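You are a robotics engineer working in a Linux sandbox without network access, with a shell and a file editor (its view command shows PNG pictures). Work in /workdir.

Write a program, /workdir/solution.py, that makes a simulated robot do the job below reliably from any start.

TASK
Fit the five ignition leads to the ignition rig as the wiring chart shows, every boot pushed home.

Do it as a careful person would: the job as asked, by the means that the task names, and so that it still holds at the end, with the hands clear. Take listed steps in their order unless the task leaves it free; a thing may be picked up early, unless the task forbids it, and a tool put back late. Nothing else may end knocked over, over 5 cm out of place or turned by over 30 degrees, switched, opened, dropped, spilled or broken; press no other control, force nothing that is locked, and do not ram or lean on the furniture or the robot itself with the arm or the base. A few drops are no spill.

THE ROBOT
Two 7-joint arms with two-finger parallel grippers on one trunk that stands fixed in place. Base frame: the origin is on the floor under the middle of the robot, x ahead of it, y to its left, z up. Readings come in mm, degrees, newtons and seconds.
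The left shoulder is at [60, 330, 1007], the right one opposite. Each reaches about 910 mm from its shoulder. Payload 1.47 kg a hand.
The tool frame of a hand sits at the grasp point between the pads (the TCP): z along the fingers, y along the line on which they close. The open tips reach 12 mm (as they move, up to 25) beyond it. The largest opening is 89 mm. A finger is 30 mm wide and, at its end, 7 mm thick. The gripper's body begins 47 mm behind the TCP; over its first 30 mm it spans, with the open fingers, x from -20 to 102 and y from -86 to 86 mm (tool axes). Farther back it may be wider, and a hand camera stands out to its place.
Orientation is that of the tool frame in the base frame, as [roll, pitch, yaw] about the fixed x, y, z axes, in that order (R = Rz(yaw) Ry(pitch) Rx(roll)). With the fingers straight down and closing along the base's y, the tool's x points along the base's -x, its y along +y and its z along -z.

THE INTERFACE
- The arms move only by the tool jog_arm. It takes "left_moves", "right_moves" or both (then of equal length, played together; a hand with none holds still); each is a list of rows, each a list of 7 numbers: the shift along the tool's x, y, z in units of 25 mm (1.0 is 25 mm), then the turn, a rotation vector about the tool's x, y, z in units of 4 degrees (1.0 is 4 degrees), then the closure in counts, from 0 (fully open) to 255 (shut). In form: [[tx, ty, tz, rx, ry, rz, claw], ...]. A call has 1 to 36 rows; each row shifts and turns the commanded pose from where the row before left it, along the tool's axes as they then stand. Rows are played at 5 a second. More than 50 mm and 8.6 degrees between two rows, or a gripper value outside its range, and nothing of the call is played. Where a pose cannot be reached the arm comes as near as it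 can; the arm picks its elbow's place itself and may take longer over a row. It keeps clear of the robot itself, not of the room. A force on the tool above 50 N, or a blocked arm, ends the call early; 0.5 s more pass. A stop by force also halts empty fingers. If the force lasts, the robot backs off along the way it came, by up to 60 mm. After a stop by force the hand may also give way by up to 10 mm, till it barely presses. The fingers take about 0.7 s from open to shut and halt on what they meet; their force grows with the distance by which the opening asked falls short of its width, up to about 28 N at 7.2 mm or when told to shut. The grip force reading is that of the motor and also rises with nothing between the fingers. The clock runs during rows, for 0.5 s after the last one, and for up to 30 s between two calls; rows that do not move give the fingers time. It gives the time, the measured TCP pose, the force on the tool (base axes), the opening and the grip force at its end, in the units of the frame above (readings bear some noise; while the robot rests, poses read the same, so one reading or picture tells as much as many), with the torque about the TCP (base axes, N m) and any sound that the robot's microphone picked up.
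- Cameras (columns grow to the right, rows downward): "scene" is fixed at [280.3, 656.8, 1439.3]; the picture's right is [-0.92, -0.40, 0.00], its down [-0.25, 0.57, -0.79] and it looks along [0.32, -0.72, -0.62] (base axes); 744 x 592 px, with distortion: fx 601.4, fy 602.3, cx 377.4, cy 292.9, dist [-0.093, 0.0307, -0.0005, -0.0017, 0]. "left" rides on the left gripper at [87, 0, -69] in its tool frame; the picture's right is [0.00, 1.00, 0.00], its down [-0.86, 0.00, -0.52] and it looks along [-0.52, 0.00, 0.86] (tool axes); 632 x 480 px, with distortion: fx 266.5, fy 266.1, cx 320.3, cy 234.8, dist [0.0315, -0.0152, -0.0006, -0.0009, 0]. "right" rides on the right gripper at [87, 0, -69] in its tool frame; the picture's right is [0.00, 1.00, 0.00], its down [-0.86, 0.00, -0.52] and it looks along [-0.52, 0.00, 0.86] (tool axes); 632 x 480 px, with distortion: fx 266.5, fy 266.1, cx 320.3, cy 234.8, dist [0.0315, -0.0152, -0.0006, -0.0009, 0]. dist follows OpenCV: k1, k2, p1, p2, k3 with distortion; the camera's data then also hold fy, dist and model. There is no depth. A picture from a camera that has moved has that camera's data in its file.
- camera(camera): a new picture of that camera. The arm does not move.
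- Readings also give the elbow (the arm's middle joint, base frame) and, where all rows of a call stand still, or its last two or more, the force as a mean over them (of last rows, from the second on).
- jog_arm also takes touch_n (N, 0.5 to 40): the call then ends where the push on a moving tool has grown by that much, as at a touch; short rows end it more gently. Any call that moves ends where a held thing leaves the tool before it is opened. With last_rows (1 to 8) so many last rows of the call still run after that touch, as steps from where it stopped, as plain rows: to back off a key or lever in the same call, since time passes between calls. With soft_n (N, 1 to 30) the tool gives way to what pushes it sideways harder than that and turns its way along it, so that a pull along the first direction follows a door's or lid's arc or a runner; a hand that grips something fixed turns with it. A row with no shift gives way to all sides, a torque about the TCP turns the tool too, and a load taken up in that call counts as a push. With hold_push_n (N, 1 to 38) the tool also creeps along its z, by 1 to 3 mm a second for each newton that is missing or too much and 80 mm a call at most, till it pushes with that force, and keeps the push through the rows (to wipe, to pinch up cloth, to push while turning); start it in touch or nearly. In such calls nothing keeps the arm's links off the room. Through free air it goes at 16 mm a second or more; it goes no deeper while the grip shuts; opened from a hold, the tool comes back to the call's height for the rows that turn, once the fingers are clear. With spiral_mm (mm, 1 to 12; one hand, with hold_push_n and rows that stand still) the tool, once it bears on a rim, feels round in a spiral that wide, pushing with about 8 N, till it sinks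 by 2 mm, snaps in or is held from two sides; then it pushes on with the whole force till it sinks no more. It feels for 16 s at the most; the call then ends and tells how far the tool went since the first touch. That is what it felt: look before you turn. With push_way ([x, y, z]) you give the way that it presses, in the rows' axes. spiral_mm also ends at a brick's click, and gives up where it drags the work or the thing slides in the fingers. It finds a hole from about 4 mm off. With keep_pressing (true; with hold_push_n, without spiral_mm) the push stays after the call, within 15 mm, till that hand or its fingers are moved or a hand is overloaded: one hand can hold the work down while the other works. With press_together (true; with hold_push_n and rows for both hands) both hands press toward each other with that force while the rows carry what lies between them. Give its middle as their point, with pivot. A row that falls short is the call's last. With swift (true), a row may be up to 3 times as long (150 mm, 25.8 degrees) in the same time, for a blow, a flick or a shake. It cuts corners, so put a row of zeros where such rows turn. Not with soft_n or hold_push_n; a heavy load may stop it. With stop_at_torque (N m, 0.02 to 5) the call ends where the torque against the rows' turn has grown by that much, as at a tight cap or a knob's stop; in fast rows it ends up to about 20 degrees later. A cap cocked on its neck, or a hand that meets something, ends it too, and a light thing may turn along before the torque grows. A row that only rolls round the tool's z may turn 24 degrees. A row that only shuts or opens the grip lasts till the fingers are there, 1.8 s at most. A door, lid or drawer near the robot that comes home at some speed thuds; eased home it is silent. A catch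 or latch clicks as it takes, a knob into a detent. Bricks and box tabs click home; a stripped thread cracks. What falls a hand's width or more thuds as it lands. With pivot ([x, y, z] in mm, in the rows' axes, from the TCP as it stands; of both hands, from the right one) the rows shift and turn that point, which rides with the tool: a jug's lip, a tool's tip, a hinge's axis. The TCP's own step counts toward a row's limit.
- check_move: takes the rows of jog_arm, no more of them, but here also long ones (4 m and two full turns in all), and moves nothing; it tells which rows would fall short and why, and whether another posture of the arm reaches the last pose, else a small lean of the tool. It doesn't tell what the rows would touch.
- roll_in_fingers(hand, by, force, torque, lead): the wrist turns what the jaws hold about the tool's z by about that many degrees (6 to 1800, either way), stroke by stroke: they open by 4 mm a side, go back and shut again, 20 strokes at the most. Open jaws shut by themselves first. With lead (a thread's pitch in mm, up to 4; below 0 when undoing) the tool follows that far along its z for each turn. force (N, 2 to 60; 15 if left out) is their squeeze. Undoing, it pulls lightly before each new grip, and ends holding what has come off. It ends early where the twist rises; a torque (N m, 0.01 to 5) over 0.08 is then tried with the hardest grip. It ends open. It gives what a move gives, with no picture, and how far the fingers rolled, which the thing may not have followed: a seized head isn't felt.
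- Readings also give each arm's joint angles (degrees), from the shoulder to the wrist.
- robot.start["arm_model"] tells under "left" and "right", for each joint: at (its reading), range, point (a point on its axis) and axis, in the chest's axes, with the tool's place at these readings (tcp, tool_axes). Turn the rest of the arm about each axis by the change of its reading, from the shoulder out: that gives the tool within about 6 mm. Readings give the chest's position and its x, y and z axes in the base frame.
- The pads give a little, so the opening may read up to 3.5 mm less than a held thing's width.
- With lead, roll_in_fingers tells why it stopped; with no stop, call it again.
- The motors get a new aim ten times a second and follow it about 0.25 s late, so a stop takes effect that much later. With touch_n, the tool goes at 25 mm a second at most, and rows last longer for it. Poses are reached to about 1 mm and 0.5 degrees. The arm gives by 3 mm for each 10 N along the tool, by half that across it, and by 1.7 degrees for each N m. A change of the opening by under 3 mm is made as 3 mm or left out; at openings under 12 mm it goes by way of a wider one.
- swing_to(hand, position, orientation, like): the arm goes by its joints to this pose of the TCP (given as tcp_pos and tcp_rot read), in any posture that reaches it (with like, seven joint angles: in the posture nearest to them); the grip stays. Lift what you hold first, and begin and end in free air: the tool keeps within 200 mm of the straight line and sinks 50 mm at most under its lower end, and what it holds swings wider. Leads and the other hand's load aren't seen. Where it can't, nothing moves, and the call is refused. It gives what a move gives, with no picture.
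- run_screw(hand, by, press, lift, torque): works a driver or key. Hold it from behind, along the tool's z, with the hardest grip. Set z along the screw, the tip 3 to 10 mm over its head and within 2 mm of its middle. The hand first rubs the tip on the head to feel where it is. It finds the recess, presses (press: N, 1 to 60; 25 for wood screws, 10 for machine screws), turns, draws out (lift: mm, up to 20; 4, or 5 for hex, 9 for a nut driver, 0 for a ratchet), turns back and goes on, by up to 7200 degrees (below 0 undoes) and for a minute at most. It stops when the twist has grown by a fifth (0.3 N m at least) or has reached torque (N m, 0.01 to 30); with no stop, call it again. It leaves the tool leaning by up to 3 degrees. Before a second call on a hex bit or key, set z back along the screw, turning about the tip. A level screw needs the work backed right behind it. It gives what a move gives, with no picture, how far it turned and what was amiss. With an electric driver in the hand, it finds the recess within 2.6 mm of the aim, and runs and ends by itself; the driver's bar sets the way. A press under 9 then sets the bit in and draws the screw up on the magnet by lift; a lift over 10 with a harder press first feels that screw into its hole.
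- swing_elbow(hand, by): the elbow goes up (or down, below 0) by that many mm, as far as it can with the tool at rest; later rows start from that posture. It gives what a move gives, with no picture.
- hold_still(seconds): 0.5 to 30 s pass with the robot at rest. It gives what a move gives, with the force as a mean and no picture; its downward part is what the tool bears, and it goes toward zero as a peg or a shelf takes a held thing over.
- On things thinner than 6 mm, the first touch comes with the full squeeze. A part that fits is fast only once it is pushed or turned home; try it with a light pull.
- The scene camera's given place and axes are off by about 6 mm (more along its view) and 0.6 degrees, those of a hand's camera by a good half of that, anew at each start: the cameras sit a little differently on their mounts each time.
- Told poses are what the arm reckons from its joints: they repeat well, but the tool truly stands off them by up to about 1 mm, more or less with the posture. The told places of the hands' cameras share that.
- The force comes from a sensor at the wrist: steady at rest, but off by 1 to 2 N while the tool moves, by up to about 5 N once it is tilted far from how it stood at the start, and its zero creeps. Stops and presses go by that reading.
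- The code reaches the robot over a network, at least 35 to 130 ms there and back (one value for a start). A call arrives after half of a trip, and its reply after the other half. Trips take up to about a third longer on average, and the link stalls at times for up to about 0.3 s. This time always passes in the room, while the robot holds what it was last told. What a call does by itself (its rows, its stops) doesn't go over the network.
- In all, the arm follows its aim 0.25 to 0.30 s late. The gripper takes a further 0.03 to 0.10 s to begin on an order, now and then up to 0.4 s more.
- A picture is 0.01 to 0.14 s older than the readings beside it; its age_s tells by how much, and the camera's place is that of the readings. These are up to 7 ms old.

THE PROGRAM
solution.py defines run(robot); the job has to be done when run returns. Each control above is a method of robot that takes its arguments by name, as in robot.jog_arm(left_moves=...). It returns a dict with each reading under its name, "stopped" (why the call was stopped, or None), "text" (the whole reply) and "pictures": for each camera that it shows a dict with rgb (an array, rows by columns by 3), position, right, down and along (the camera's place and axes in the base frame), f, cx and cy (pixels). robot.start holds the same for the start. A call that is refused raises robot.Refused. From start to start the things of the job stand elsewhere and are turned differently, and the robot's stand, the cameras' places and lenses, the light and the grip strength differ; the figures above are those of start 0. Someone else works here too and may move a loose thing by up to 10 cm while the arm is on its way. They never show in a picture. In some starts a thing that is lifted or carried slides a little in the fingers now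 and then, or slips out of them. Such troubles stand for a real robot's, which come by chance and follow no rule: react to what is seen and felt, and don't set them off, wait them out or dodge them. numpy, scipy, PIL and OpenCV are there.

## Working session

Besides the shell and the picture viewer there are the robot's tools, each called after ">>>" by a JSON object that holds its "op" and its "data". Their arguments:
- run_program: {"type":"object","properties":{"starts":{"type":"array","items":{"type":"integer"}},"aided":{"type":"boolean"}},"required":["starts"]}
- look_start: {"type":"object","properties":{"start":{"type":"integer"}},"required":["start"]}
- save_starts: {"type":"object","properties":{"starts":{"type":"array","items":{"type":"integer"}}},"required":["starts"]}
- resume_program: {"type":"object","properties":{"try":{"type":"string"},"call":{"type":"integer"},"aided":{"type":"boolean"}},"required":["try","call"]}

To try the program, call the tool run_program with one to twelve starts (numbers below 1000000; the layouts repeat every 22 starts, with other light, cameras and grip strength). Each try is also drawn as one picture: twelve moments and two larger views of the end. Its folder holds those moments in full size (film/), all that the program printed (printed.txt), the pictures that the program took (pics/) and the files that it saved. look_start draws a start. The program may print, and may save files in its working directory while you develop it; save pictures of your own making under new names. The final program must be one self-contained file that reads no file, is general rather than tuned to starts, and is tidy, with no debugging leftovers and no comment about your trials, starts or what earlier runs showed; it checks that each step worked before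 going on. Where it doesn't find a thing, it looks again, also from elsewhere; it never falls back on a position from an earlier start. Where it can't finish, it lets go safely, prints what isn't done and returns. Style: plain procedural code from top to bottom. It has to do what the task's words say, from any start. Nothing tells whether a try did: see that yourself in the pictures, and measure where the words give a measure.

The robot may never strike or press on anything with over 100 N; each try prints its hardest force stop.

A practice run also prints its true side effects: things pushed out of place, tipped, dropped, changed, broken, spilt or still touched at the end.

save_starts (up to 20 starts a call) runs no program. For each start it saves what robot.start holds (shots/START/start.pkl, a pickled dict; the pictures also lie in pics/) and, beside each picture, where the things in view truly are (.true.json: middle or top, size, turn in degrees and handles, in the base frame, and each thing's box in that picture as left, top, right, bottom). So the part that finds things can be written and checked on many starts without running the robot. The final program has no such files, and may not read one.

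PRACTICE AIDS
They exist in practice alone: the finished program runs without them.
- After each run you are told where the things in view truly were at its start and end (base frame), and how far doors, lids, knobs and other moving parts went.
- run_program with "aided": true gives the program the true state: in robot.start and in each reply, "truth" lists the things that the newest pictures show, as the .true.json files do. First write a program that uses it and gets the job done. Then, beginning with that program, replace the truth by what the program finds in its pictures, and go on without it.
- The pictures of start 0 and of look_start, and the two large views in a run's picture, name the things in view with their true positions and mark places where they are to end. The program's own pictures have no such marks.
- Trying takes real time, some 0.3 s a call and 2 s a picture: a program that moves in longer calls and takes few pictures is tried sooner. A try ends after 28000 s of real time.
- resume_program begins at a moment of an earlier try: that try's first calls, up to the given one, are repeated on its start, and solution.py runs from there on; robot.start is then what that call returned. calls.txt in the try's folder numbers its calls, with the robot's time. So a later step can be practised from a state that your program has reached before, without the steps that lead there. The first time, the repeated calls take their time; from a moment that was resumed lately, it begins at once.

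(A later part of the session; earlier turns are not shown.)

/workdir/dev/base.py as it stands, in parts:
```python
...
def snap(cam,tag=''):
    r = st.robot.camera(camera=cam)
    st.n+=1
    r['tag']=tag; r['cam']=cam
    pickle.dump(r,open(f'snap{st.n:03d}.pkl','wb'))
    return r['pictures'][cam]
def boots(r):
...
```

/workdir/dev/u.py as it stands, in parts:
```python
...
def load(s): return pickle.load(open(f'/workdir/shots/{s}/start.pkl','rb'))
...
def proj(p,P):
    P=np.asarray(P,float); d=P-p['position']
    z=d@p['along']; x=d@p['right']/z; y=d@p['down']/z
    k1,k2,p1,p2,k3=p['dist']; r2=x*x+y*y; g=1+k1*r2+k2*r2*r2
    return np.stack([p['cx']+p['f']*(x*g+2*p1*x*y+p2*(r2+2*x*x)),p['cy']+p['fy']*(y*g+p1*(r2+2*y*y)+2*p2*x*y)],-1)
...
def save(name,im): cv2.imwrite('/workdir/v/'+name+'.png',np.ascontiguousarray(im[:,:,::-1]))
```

View /workdir/v/b.png

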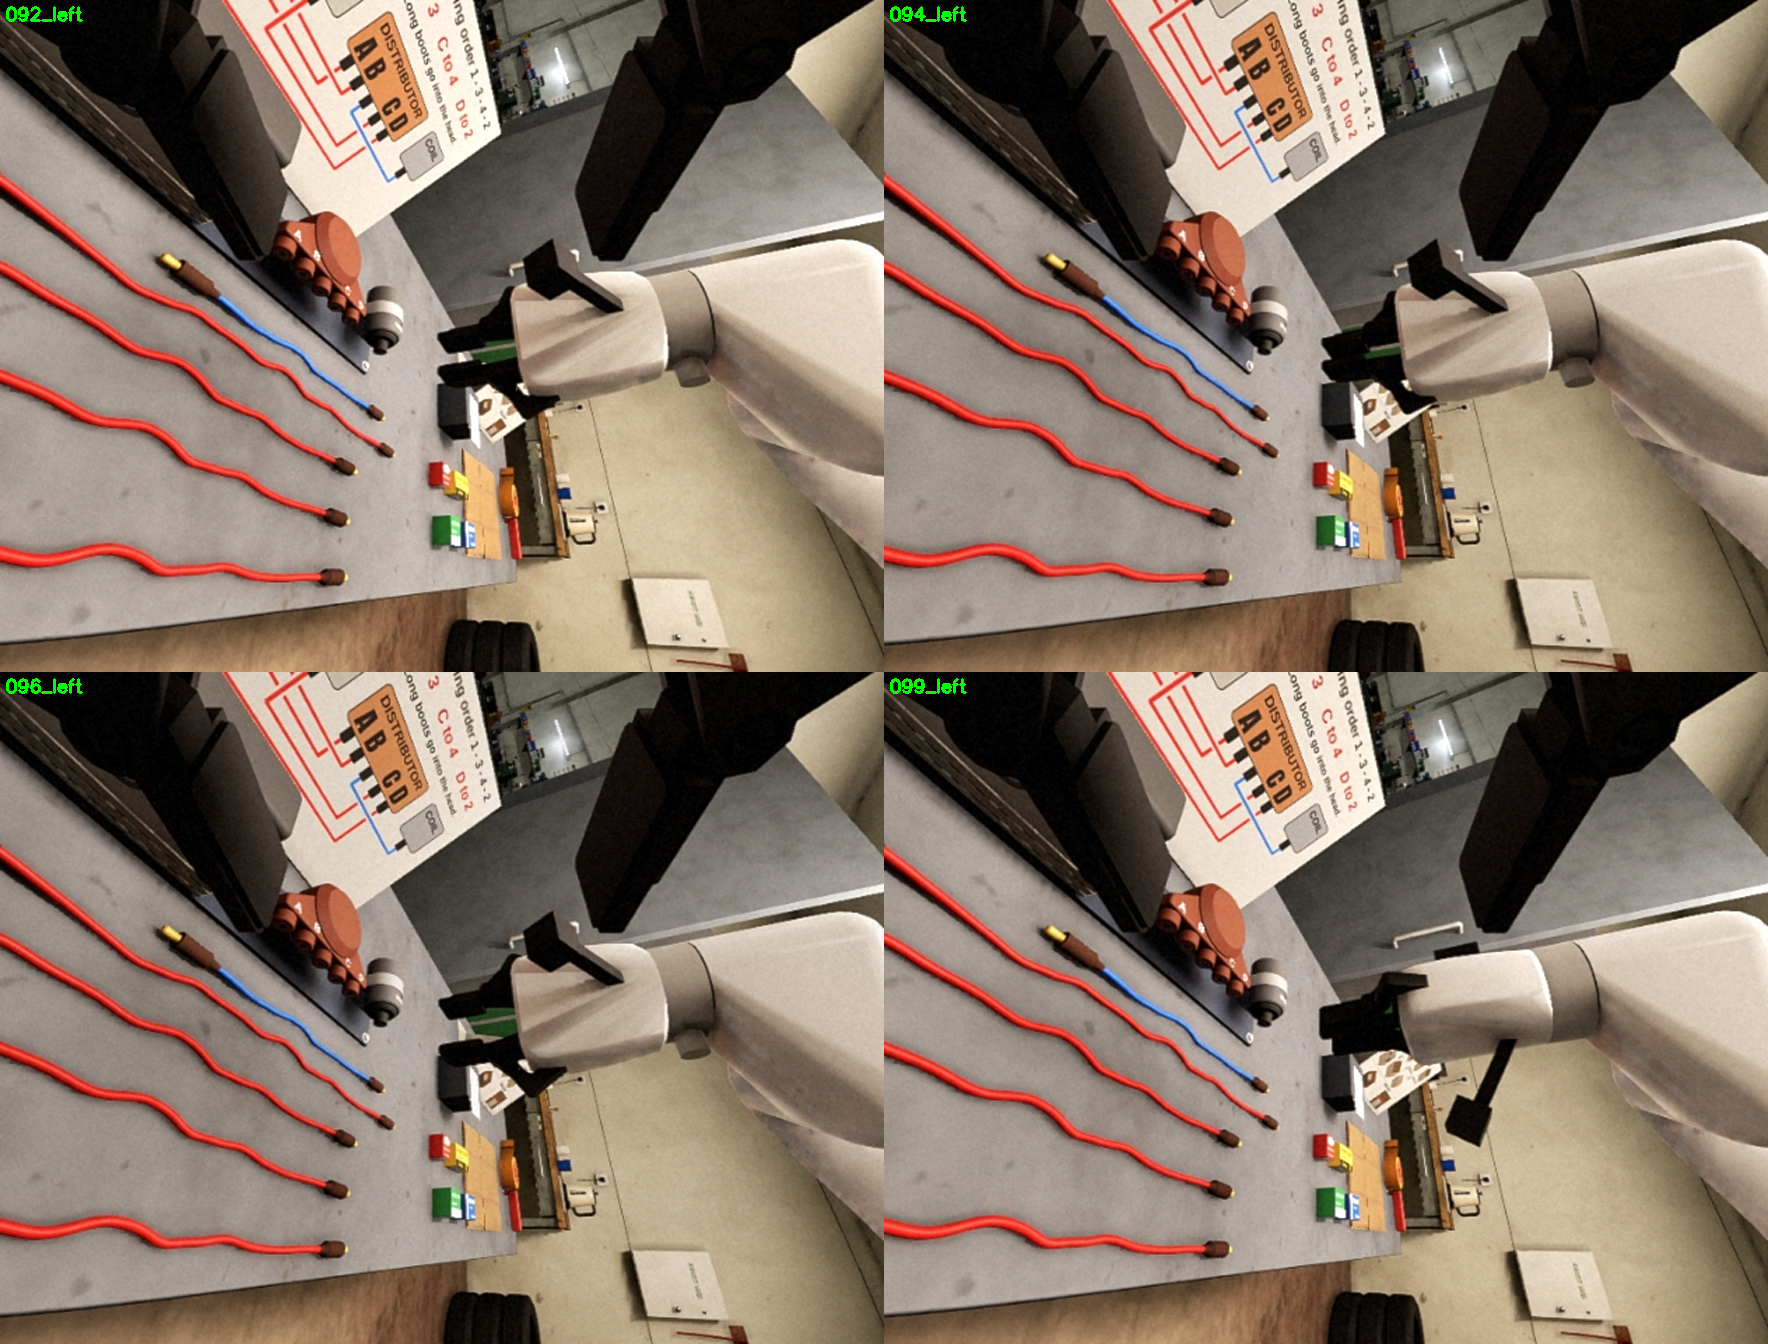

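```bash
cd /workdir/dev; cat >> u.py <<'E'
def snaps(run,tag=None):
    out=[]
    for f in sorted(glob.glob(f'/workdir/runs/{run}/snap*.pkl')):
        r=pickle.load(open(f,'rb'))
        if tag is None or r['tag'].startswith(tag): out.append(r)
    return out
def toolpose(r,h): return np.array(r[h+'_tcp_pos']),Rot.from_euler('xyz',r[h+'_tcp_rot'],degrees=True).as_matrix()
def corr(p,e):
    q=dict(p); B=np.stack([p['right'],p['down'],p['along']],1); q['position']=p['position']+B@e[:3]
    B2=B@Rot.from_rotvec(np.radians(e[3:6])).as_matrix(); q['right'],q['down'],q['along']=B2.T
    if len(e)>6: q['f']=p['f']*(1+e[6]/100); q['fy']=p['fy']*(1+e[6]/100)
    return q
np.set_printoptions(precision=2,suppress=True,linewidth=170)
E
cat > t8.py <<'E'
from u import *
from scipy.optimize import least_squares
sn=snaps('007_start25','rig')
Y=[260,200,140,80,-5,-35,-65,-95,-125,-205]
def patch(p,c,res=0.25,h=22):
    g=np.arange(-h,h+1e-6,res); Yy,Z=np.meshgrid(g,-g)
    uv=proj(p,np.stack([c[0]+0*Yy,c[1]-Yy,c[2]+Z],-1)).astype(np.float32)
    return cv2.remap(p['rgb'],uv[...,0],uv[...,1],cv2.INTER_CUBIC)
def tmpl(head,res=0.25):
    ri,ro=(6.1,7.4) if head else (4.0,5.2)
    h=ro+2.5; n=int(h/res); g=np.arange(-n,n+1)*res; r=np.hypot(*np.meshgrid(g,g))
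    t=np.where(r<ri,0.1,np.where(r<ro,1,0.3)).astype(np.float32)
    return cv2.GaussianBlur(t,(0,0),0.4/res)
E={'left':np.zeros(7),'right':np.zeros(7)}
for it in range(2):
  obs=[]
  for r in sn:
    h=r['cam']; p=corr(r['pictures'][h],E[h])
    for i,y in enumerate(Y):
        c=np.array([570,y,798.])
        uv=proj(p,c)
        if not(25<uv[0]<607 and 25<uv[1]<455): continue
        im=patch(p,c,h=19); g=np.sqrt(im[...,1:].astype(np.float32).mean(-1)+5)
        t=tmpl(i<4); m=cv2.matchTemplate(g,t,cv2.TM_CCOEFF_NORMED); a,b=np.unravel_index(m.argmax(),m.shape)
        o=(np.array([a,b])-(m.shape[0]-1)/2)*0.25
        if m.max()>0.62: obs.append((r,i,proj(p,c+[0,-o[1],-o[0]])))
  def res(v):
    S=v[14:].reshape(10,3); out=[]
    for r,i,uv in obs:
        h=r['cam']; out+=list((proj(corr(r['pictures'][h],v[:7] if h=='left' else v[7:14]),S[i])-uv)/0.4)
    return np.r_[out,v[:14]/np.array([4,4,6,.5,.5,.5,1]*2),(S[:,2]-798)/10,(S[:,0]-570)/10,(S[:,1]-Y)/10]
  f=least_squares(res,np.r_[np.zeros(14),np.array([[570,y,798] for y in Y]).ravel()],loss='soft_l1')
  E={'left':f.x[:7],'right':f.x[7:14]}
print(len(obs));print(f.x[:14].reshape(2,7));print(f.x[14:].reshape(10,3).T);print(np.std(f.fun[:2*len(obs)])*.4,np.median(abs(f.fun[:2*len(obs)]))*.4)
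print(np.sqrt(np.diag(np.linalg.inv(f.jac.T@f.jac)))[:20])
pickle.dump(E,open('E25.pkl','wb'))
ims=[]
for r in snaps('007_start25','over'):
    h=r['cam']; p=corr(r['pictures'][h],E[h]); t,R=toolpose(r,h); w=r[h+'_width']/2
    im=cv2.resize((255*(p['rgb']/255.)**.5).astype(np.uint8),None,fx=5,fy=5,interpolation=cv2.INTER_CUBIC)
    for s in (1,-1):
        for q in ([15,w,12],[15,w+7,12],[-15,w,12],[-15,w,0],[-15,w,-12],[15,w+7,0],[15,w+14,0],[15,w+14,-12],[15,w,0]):
            uv=(proj(p,t+R@(np.array(q)*[1,s,1]))+.5)*5; cv2.circle(im,tuple(uv.astype(int)),3,(0,255,0),-1)
    ims.append(np.hstack([im[250*5:400*5,100*5:240*5],im[250*5:400*5,400*5:540*5]]))
save('a',np.vstack(ims))
E
python3 t8.py
```

```text
70
[[-1.85 -3.03  4.85 -0.22 -0.03 -0.16 -0.17]
 [-1.71  3.09 -1.74  0.28  0.1  -0.13  0.91]]
[[ 569.48  569.5   569.71  569.61  569.42  569.28  569.1   569.19  569.52  569.96]
 [ 259.83  199.9   139.76   79.73   -5.05  -35.4   -65.37  -95.32 -125.33 -205.46]
 [ 798.42  798.49  798.29  798.32  798.31  798.39  798.18  798.32  798.31  798.  ]]
0.2575089551974689 0.17075195698200218
[0.44 0.52 1.02 0.12 0.09 0.06 0.56 0.55 0.58 1.02 0.13 0.11 0.07 0.56 0.46 0.38 0.38 0.31 0.33 0.29]Traceback (most recent call last):
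  File "/workdir/dev/t8.py", line 39, in <module>
    h=r['cam']; p=corr(r['pictures'][h],E[h]); t,R=toolpose(r,h); w=r[h+'_width']/2
                                                   ~~~~~~~~^^^^^
  File "/workdir/dev/u.py", line 44, in toolpose
    def toolpose(r,h): return np.array(r[h+'_tcp_pos']),Rot.from_euler('xyz',r[h+'_tcp_rot'],degrees=True).as_matrix()
                                       ~^^^^^^^^^^^^^^
KeyError: 'left_tcp_pos'
```

View /workdir/v/a.png

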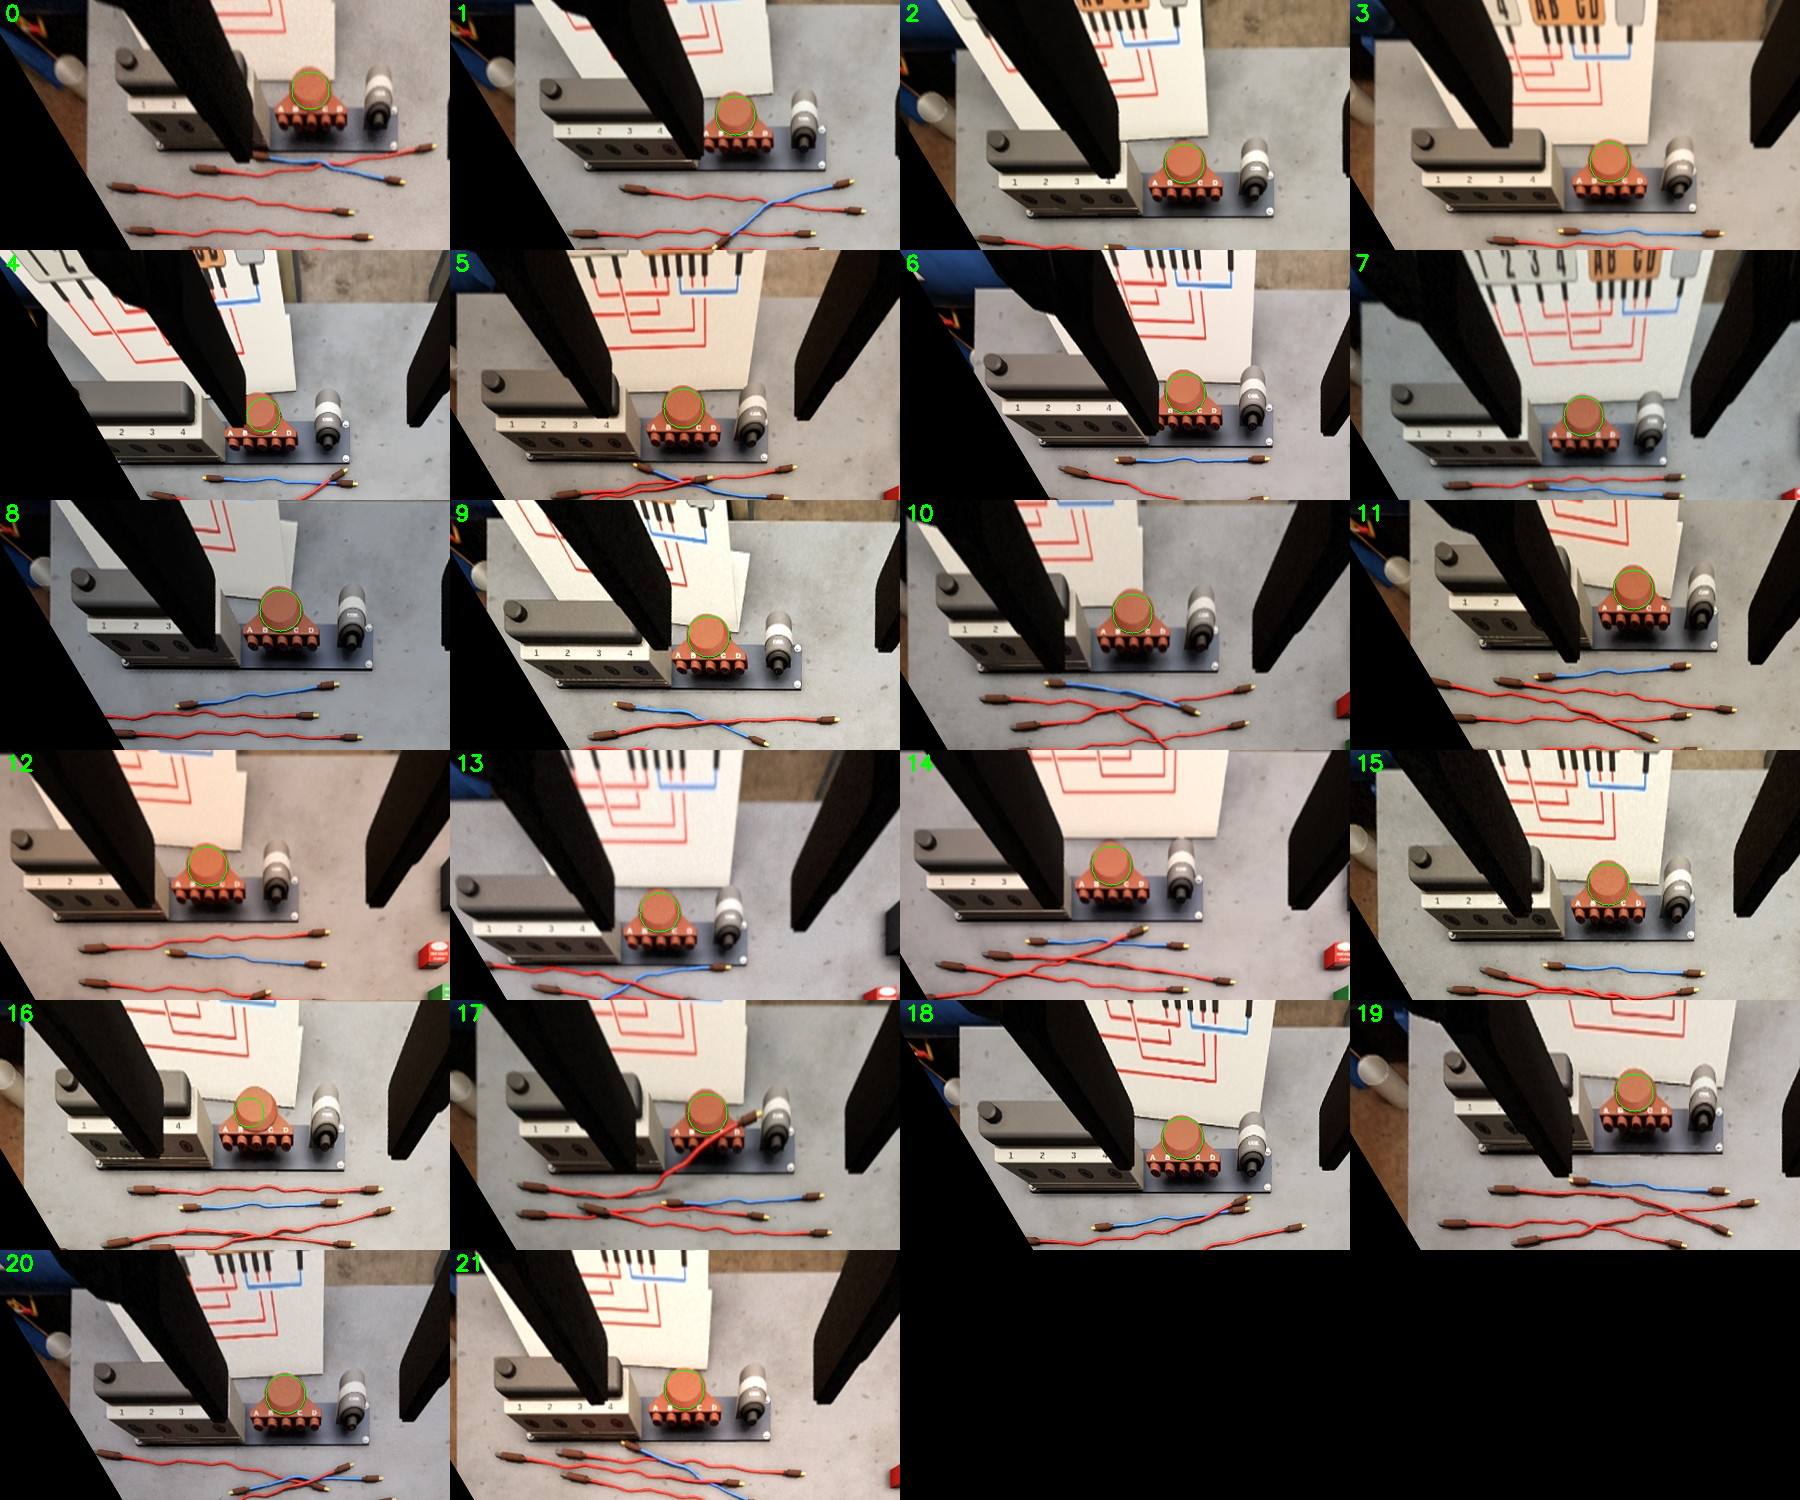

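```bash
cd /workdir; df -h . | tail -1; mkdir -p src; cat > src/a_head.py <<'E'
"""Fit the five ignition leads to the ignition rig as its wiring chart shows.

Lengths are in mm and angles in degrees. The rig frame has its origin in the mouth of the
distributor's middle tower, x into the rig, y to the left and z up.
"""
import itertools
from types import SimpleNamespace

import cv2
import numpy as np
from scipy.optimize import least_squares, linear_sum_assignment
from scipy.spatial.transform import Rotation

HANDS = ("left", "right")
SIDE = {"left": 1.0, "right": -1.0}
UP = np.array([0.0, 0.0, 1.0])
CAMERA_MOUNT = np.array([87.0, 0.0, -69.0])
CAMERA_AXIS = np.array([-0.518, 0.0, 0.855])
FULL_OPENING = 88.8
USUAL_BENCH_HEIGHT = 740.0

# The rig: where its sockets lie along its front, and how high they are over the bench.
SOCKETS = {"1": 325.0, "2": 265.0, "3": 205.0, "4": 145.0, "A": 60.0, "B": 30.0,
           "middle": 0.0, "C": -30.0, "D": -60.0, "coil": -140.0}
SOCKET_HEIGHT = 59.2
CAP_CENTRE = np.array([54.0, 0.0, 20.0])

E
cat > src/b_geom.py <<'E'

# ---------------------------------------------------------------- geometry

def unit(v):
    return v / np.linalg.norm(v, axis=-1, keepdims=True)


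def wrap(angle):
    return (angle + 180.0) % 360.0 - 180.0


def heading_vector(heading, pitch=0.0):
    h, p = np.radians(heading), np.radians(pitch)
    return np.array([np.cos(h) * np.cos(p), np.sin(h) * np.cos(p), np.sin(p)])


def heading_of(v):
    return float(np.degrees(np.arctan2(v[1], v[0])))


def turn_about_z(angle):
    return Rotation.from_euler("z", angle, degrees=True).as_matrix()


def tool_axes(heading, lean=0.0, roll=0.0):
    """Fingers down with the camera behind them, leaned forward and rolled about the heading."""
    return Rotation.from_euler("ZXY", [heading, roll, -lean], degrees=True).as_matrix() @ np.diag([-1.0, 1.0, -1.0])


def from_rig(rig, points):
    return rig.origin + np.asarray(points, float) @ turn_about_z(rig.heading).T


def to_rig(rig, points):
    return (np.asarray(points, float) - rig.origin) @ turn_about_z(rig.heading)


def mouth_of(rig, socket):
    return from_rig(rig, [0.0, SOCKETS[socket], 0.0])


def bench_height(rig):
    return rig.origin[2] - SOCKET_HEIGHT


# ---------------------------------------------------------------- cameras

def view_of(picture, error):
    """A picture with its camera's pose corrected by a mounting error (mm and degrees, camera axes)."""
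    axes = np.stack([picture["right"], picture["down"], picture["along"]], 1)
    return SimpleNamespace(
        rgb=picture["rgb"], place=np.asarray(picture["position"]) + axes @ error[:3],
        axes=axes @ Rotation.from_rotvec(error[3:], degrees=True).as_matrix(),
        focal=np.array([picture["f"], picture["fy"]]), centre=np.array([picture["cx"], picture["cy"]]),
        dist=np.asarray(picture["dist"], float))


def project(view, points):
    """Pixels of points; those behind or far beside the camera land outside the picture."""
    q = (points - view.place) @ view.axes
    depth = np.maximum(q[..., 2], 1.0)
    x, y = np.clip(q[..., 0] / depth, -1.6, 1.6), np.clip(q[..., 1] / depth, -1.3, 1.3)
    k1, k2, p1, p2, _ = view.dist
    r2 = x * x + y * y
    gain = 1 + k1 * r2 + k2 * r2 * r2
    u = x * gain + 2 * p1 * x * y + p2 * (r2 + 2 * x * x)
    v = y * gain + p1 * (r2 + 2 * y * y) + 2 * p2 * x * y
    return np.stack([u, v], -1) * view.focal + view.centre


def in_picture(view, points, margin=0.0):
    pixels = project(view, points)
    return np.all((pixels >= margin) & (pixels <= np.array(view.rgb.shape[1::-1]) - 1 - margin), -1)


def sample(image, pixels, border=cv2.BORDER_CONSTANT):
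    """Values of an image at a two-dimensional array of pixels."""
    return cv2.remap(image, pixels.astype(np.float32), None, cv2.INTER_LINEAR, borderMode=border)


def grid(xs, ys, zs):
    return np.stack(np.meshgrid(xs, ys, zs, indexing="ij"), -1).squeeze()

E
cat > src/d_move.py <<'E'

# ---------------------------------------------------------------- moving the arms

def measured_pose(job, hand):
    rotation = Rotation.from_euler("xyz", job.reading[hand + "_tcp_rot"], degrees=True)
    return np.array(job.reading[hand + "_tcp_pos"], float), rotation.as_matrix()


def force_on(job, hand):
    return np.array(job.reading[hand + "_contact_force"], float)


def claw_counts(opening):
    return float(np.clip(255.0 * (1.0 - opening / FULL_OPENING), 0.0, 255.0))


def rows_between(start, goal, shares, claw):
    """Rows that lead along a straight line from one pose to another, one row between two shares."""
    turn = Rotation.from_matrix(start[1].T @ goal[1]).as_rotvec()
    rows = []
    for a, b in zip(shares[:-1], shares[1:]):
        axes = start[1] @ Rotation.from_rotvec(turn * a).as_matrix()
        shift = axes.T @ (goal[0] - start[0]) * (b - a) / 25.0
        rows.append([float(v) for v in (*shift, *(np.degrees(turn) * (b - a) / 4.0), claw)])
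    return rows


def angle_between(axes, other):
    return float(np.degrees(Rotation.from_matrix(axes.T @ other).magnitude()))


def move(job, goals, step=45.0, turn=8.0, rest=0, **options):
    """Move hands together to their goals (place, axes). True if they all got there."""
    count = max(max(np.linalg.norm(goal[0] - job.aim[hand][0]) / step, angle_between(job.aim[hand][1], goal[1]) / turn)
                for hand, goal in goals.items())
    weights = np.r_[0.4, np.ones(int(np.ceil(count))), 0.4] if count > 1 else np.ones(1)
    shares = np.r_[0.0, np.cumsum(weights) / weights.sum(), np.ones(rest)]
    rows = {hand: rows_between(job.aim[hand], goal, shares, claw_counts(job.opening[hand]))
            for hand, goal in goals.items()}
    for first in range(0, len(shares) - 1, 36):
        job.reading = job.robot.jog_arm(**{hand + "_moves": rows[hand][first:first + 36] for hand in rows}, **options)
        if job.reading["stopped"]:
            break
    arrived = not job.reading["stopped"]
    for hand, goal in goals.items():
        place, axes = measured_pose(job, hand)
        if job.reading["stopped"] or np.linalg.norm(place - goal[0]) > 6 or angle_between(axes, goal[1]) > 3:
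            job.aim[hand] = (place, axes)
            arrived = False
        else:
            lag = Rotation.from_matrix(goal[1].T @ axes).as_rotvec()
            job.aim[hand] = (goal[0] + 0.3 * (place - goal[0]), goal[1] @ Rotation.from_rotvec(0.3 * lag).as_matrix())
        trace(job, "move", hand, goal)  #DEV
    return arrived


def take_picture(job, hand):
    reply = job.robot.camera(camera=hand)
    keep(job, hand, reply)  #DEV
    return reply["pictures"][hand]


def look(job, hand):
    return view_of(take_picture(job, hand), job.camera_error[hand])


def pose_looking_at(target, axes, distance):
    """The tool pose whose camera has the target in the middle of its picture."""
    return target - axes @ (CAMERA_MOUNT + distance * CAMERA_AXIS), axes

E
cat > src/c_rig.py <<'E'

# ---------------------------------------------------------------- finding the rig

def bench_colour(view, height):
    """The colour of the bench's grey top in this picture."""
    points = grid(np.arange(380.0, 700.0, 4.0), np.arange(-350.0, 350.0, 4.0), [height])
    colours = sample(view.rgb, project(view, points)).reshape(-1, 3).astype(np.float32)
    colours = colours[colours.min(1) > 60]
    return np.median(colours, 0) if len(colours) else np.full(3, 160.0, np.float32)


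def distributor_guesses(view):
    """Likely places of the rig's origin, from the distributor's round orange cap."""
    xs, ys = np.arange(400.0, 1000.0, 3.0), np.arange(-500.0, 500.0, 3.0)
    points = grid(xs, ys, [USUAL_BENCH_HEIGHT + SOCKET_HEIGHT + CAP_CENTRE[2]])
    colours = sample(view.rgb, project(view, points)) / bench_colour(view, USUAL_BENCH_HEIGHT)
    red, green, blue = np.moveaxis(colours, -1, 0)
    orange = (red > 1.3 * green) & (red < 3.3 * green) & (red > 0.55) & (green < 1.9 * blue)
    x, y = np.meshgrid(*[np.arange(-63.0, 64.0, 3.0)] * 2, indexing="ij")
    cap, around = np.hypot(x, y) < 38, (np.hypot(x, y) > 48) & (np.hypot(x, y) < 63) & (x > -10)
    score = cv2.filter2D(orange.astype(np.float32), -1, (cap / cap.sum() - around / around.sum()).astype(np.float32))
    guesses = []
    while score.max() > 0.5 and len(guesses) < 2:
        row, column = np.unravel_index(score.argmax(), score.shape)
        guesses.append(points[row, column] - CAP_CENTRE)
        cv2.circle(score, (int(column), int(row)), 25, 0.0, -1)
    return guesses


def ring_match(view, rig, socket, reach, cell):
    """How well the light ring round a socket's mouth fits at shifts (y, z) of up to reach in the rig's front."""
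    inner, outer = (6.1, 7.4) if socket.isdigit() else (4.0, 5.2)
    half, shifts = int((outer + 2.5) / cell), int(reach / cell)
    radius = np.hypot(*np.mgrid[-half:half + 1, -half:half + 1]) * cell
    pattern = np.select([radius < inner, radius < outer], [0.1, 1.0], 0.3).astype(np.float32)
    span = np.arange(-half - shifts, half + shifts + 1) * cell
    patch = sample(view.rgb, project(view, from_rig(rig, grid([0.0], SOCKETS[socket] + span, span))))
    grey = np.sqrt(patch[..., 1:].astype(np.float32).mean(-1) + 5.0)
    return cv2.matchTemplate(grey, cv2.GaussianBlur(pattern, (0, 0), 0.45 / cell), cv2.TM_CCOEFF_NORMED)


def best_shift(match, cell):
    peak = np.array(np.unravel_index(match.argmax(), match.shape))
    return np.r_[0.0, (peak - (len(match) - 1) / 2) * cell]


def find_rings(view, rig, depths, headings=(0.0,)):
    """Pixels of the socket rings in a view, and the rig's pose as this view alone suggests it."""
    sockets = [s for s in SOCKETS if in_picture(view, mouth_of(rig, s), 25)]
    if not sockets:
        return {}, rig
    best = (-1.0, rig)
    for depth, heading in itertools.product(depths, headings):
        trial = SimpleNamespace(origin=from_rig(rig, [depth, 0.0, 0.0]), heading=rig.heading + heading)
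        total = sum(np.maximum(cv2.dilate(ring_match(view, trial, s, 22.0, 0.6), np.ones((3, 3))), 0) ** 3
                    for s in sockets)
        if total.max() > best[0]:
            trial.origin = from_rig(trial, best_shift(total, 0.6))
            best = (total.max(), trial)
    rings = {}
    for socket in sockets:
        match = ring_match(view, best[1], socket, 3.0, 0.2)
        shift = best_shift(match, 0.2)
        if match.max() > 0.6 and np.abs(shift).max() < 2.9:
            rings[socket] = project(view, from_rig(best[1], shift + [0.0, SOCKETS[socket], 0.0]))
    return rings, best[1]


def adjust(job, sightings):
    """Fit the rig's pose and the cameras' mounting errors to the rings seen. Gives the usual miss in pixels."""
    spread = np.tile([4.0, 4.0, 6.0, 0.4, 0.4, 0.4], 2)

    def misses(x):
        rig, rows = SimpleNamespace(origin=x[:3], heading=x[3]), []
        for hand, picture, rings in sightings:
            view = view_of(picture, x[4:10] if hand == "left" else x[10:])
            rows += [project(view, mouth_of(rig, s)) - pixel for s, pixel in rings.items()]
        return np.r_[np.ravel(rows) / 0.5, x[4:] / spread]

    start = np.r_[job.rig.origin, job.rig.heading, job.camera_error["left"], job.camera_error["right"]]
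    fit = least_squares(misses, start, loss="soft_l1", f_scale=1.5)
    job.rig = SimpleNamespace(origin=fit.x[:3], heading=fit.x[3])
    job.camera_error = {"left": fit.x[4:10], "right": fit.x[10:]}
    return 0.5 * float(np.median(np.abs(fit.fun[:-12])))

E
cat > src/e_setup.py <<'E'

# ---------------------------------------------------------------- getting to know the place

def resting_pose(job, hand):
    """High over the bench, to the hand's own side."""
    place = from_rig(job.rig, [-205.0, 100.0 + 330.0 * SIDE[hand], 0.0])
    return pose_with_camera_at(place + 271.0 * UP, tool_axes(job.rig.heading, -8.0))


def pose_with_camera_at(place, axes):
    return place - axes @ CAMERA_MOUNT, axes


def find_rig(job):
    """Find the distributor from above and make sure of it by the rings of its towers."""
    move(job, {"left": (np.array([420.0, 380.0, 1020.0]), tool_axes(0.0))})
    for x, y in ((520.0, -70.0), (560.0, -250.0), (560.0, 80.0), (640.0, -100.0), (440.0, -100.0)):
        move(job, {"right": (np.array([x, y, 1030.0]), tool_axes(0.0, 20.0))}, rest=1)
        for guess in distributor_guesses(look(job, "right")):
            rig = SimpleNamespace(origin=guess, heading=0.0)
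            move(job, {"right": pose_looking_at(mouth_of(rig, "C"), tool_axes(0.0, 22.0), 205.0)}, rest=2)
            picture = take_picture(job, "right")
            rings, rig = find_rings(view_of(picture, np.zeros(6)), rig, np.arange(-20, 21, 4), np.arange(-9, 10, 3))
            print('guess', guess, rig, list(rings))  #DEV
            if len(rings) >= 4:
                job.rig = rig
                return [("right", picture, rings)]
    raise Stuck("the ignition rig was not found")


def calibrate(job, sightings):
    """Look at the sockets from several sides with each hand; this places the rig and the cameras exactly."""
    for hand, along in (("right", -30.0), ("left", 235.0)):
        side, good = SIDE[hand], 0
        views = [(0, 12, 25 * side, 195), (0, 38, 0, 150), (25 * side, 25, 0, 165), (0, 12, -22 * side, 200),
                 (0, 8, 0, 185), (12 * side, 30, 15 * side, 180), (0, 25, -12 * side, 180), (0, 20, 0, 175)]
        for heading, lean, roll, distance in views:
            axes = tool_axes(job.rig.heading + heading, lean, roll)
            move(job, {hand: pose_looking_at(from_rig(job.rig, [0.0, along, 0.0]), axes, distance)}, rest=2)
            picture = take_picture(job, hand)
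            rings, _ = find_rings(view_of(picture, job.camera_error[hand]), job.rig, np.arange(-12, 13, 3))
            if len(rings) >= 3:
                sightings.append((hand, picture, rings))
                good += 1
                miss = adjust(job, sightings)
                print(hand, list(rings), round(miss, 2), job.rig.origin.round(1), round(job.rig.heading, 2), job.camera_error[hand].round(2))  #DEV
                if good >= 5 and miss < 0.6:
                    break
        move(job, {hand: resting_pose(job, hand)})
        if good < 3:
            raise Stuck(f"the {hand} hand's camera does not see the rig's sockets")

E
cat > src/z_dev.py <<'E'


def trace(job, tag, hand, goal=None):
    r = job.reading
    extra = [l for l in r['text'].split('\n') if not l.startswith(('t:', 'left', 'right', 'chest', 'stopped'))]
    off = '' if goal is None else 'off %.1f' % np.linalg.norm(np.array(r[hand + '_tcp_pos']) - goal[0])
    print('  ', tag, r['t'], hand[0], r[hand + '_tcp_pos'], r[hand + '_tcp_rot'], off, 'F', r[hand + '_contact_force'], 'w', r[hand + '_width'],
          'j7', r[hand + '_joint angles'][6], (r['stopped'] or '')[:140], extra or '')


def keep(job, hand, reply):
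    import pickle, sys
    job.count = getattr(job, 'count', 0) + 1
    f = sys._getframe(2); names = []
    while f is not None and len(names) < 4:
        names.append(f.f_code.co_name); f = f.f_back
    p = dict(reply['pictures'][hand]); p['rgb'] = cv2.imencode('.png', p['rgb'])[1]
    pickle.dump(dict(cam=hand, picture=p, truth=reply.get('truth'), reading={k: v for k, v in job.reading.items() if k not in ('pictures', 'truth')},
                     error=job.camera_error[hand], rig=None if job.rig is None else (job.rig.origin, job.rig.heading),
                     tag=getattr(job, 'tag', '') + ' '.join(names)), open('snap%03d.pkl' % job.count, 'wb'))
    print('   snap', job.count, hand, names[:3])
E
cat > dev/e5.py <<'E'

class Stuck(Exception): pass
def run(robot):
    job=SimpleNamespace(robot=robot,reading=robot.start,opening={h:FULL_OPENING for h in HANDS},camera_error={h:np.zeros(6) for h in HANDS},rig=None)
    job.aim={h:measured_pose(job,h) for h in HANDS}
    calibrate(job,find_rig(job))
    rig=job.rig
    job.tag='chart '
    move(job,{'right':(from_rig(rig,[40,110,200]),tool_axes(rig.heading,45))},rest=1); look(job,'right')
    job.tag='survey '
    things={}
    for ys in ((430,-10),(210,-230)):
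        move(job,{h:pose_with_camera_at(from_rig(rig,[-200,y,271]),tool_axes(rig.heading,-8)) for h,y in zip(HANDS,ys)},rest=1)
        for h in HANDS:
            reply=robot.camera(camera=h); keep(job,h,reply)
            t=reply['truth']; t=t['things'] if isinstance(t,dict) else t
            for b in t:
                if 'boot' in b['name']: things[tuple(b['centre'])]=b
    L=sorted([c for c,b in things.items() if b['name']=='long boot'],key=lambda c:(-c[2],-c[0]))
    S=sorted([c for c,b in things.items() if b['name']=='short boot' and c[1]<rig.origin[1]-30 and c[2]<790],key=lambda c:(-c[2],-c[0]))
    job.opening={h:28.0 for h in HANDS}
    for k in range(2):
        c={'left':np.array(L[k]),'right':np.array(S[k])}
        if c['left'][1]-c['right'][1]<380: continue
        job.tag='nadir '
        move(job,{h:pose_with_camera_at(c[h]+225*UP-15*heading_vector(90*SIDE[h]),tool_axes(90*SIDE[h],-8)) for h in HANDS},rest=2)
        for h in HANDS: look(job,h)
        job.tag='oblique '
        move(job,{h:(c[h]+120*UP,tool_axes(90*SIDE[h],12)) for h in HANDS},rest=2)
        for h in HANDS: look(job,h)
E
cat src/a_head.py src/b_geom.py src/c_rig.py src/d_move.py src/e_setup.py src/z_dev.py dev/e5.py > solution.py
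```

```text
/dev/vda        252G  1.7G   80G   3% /
```

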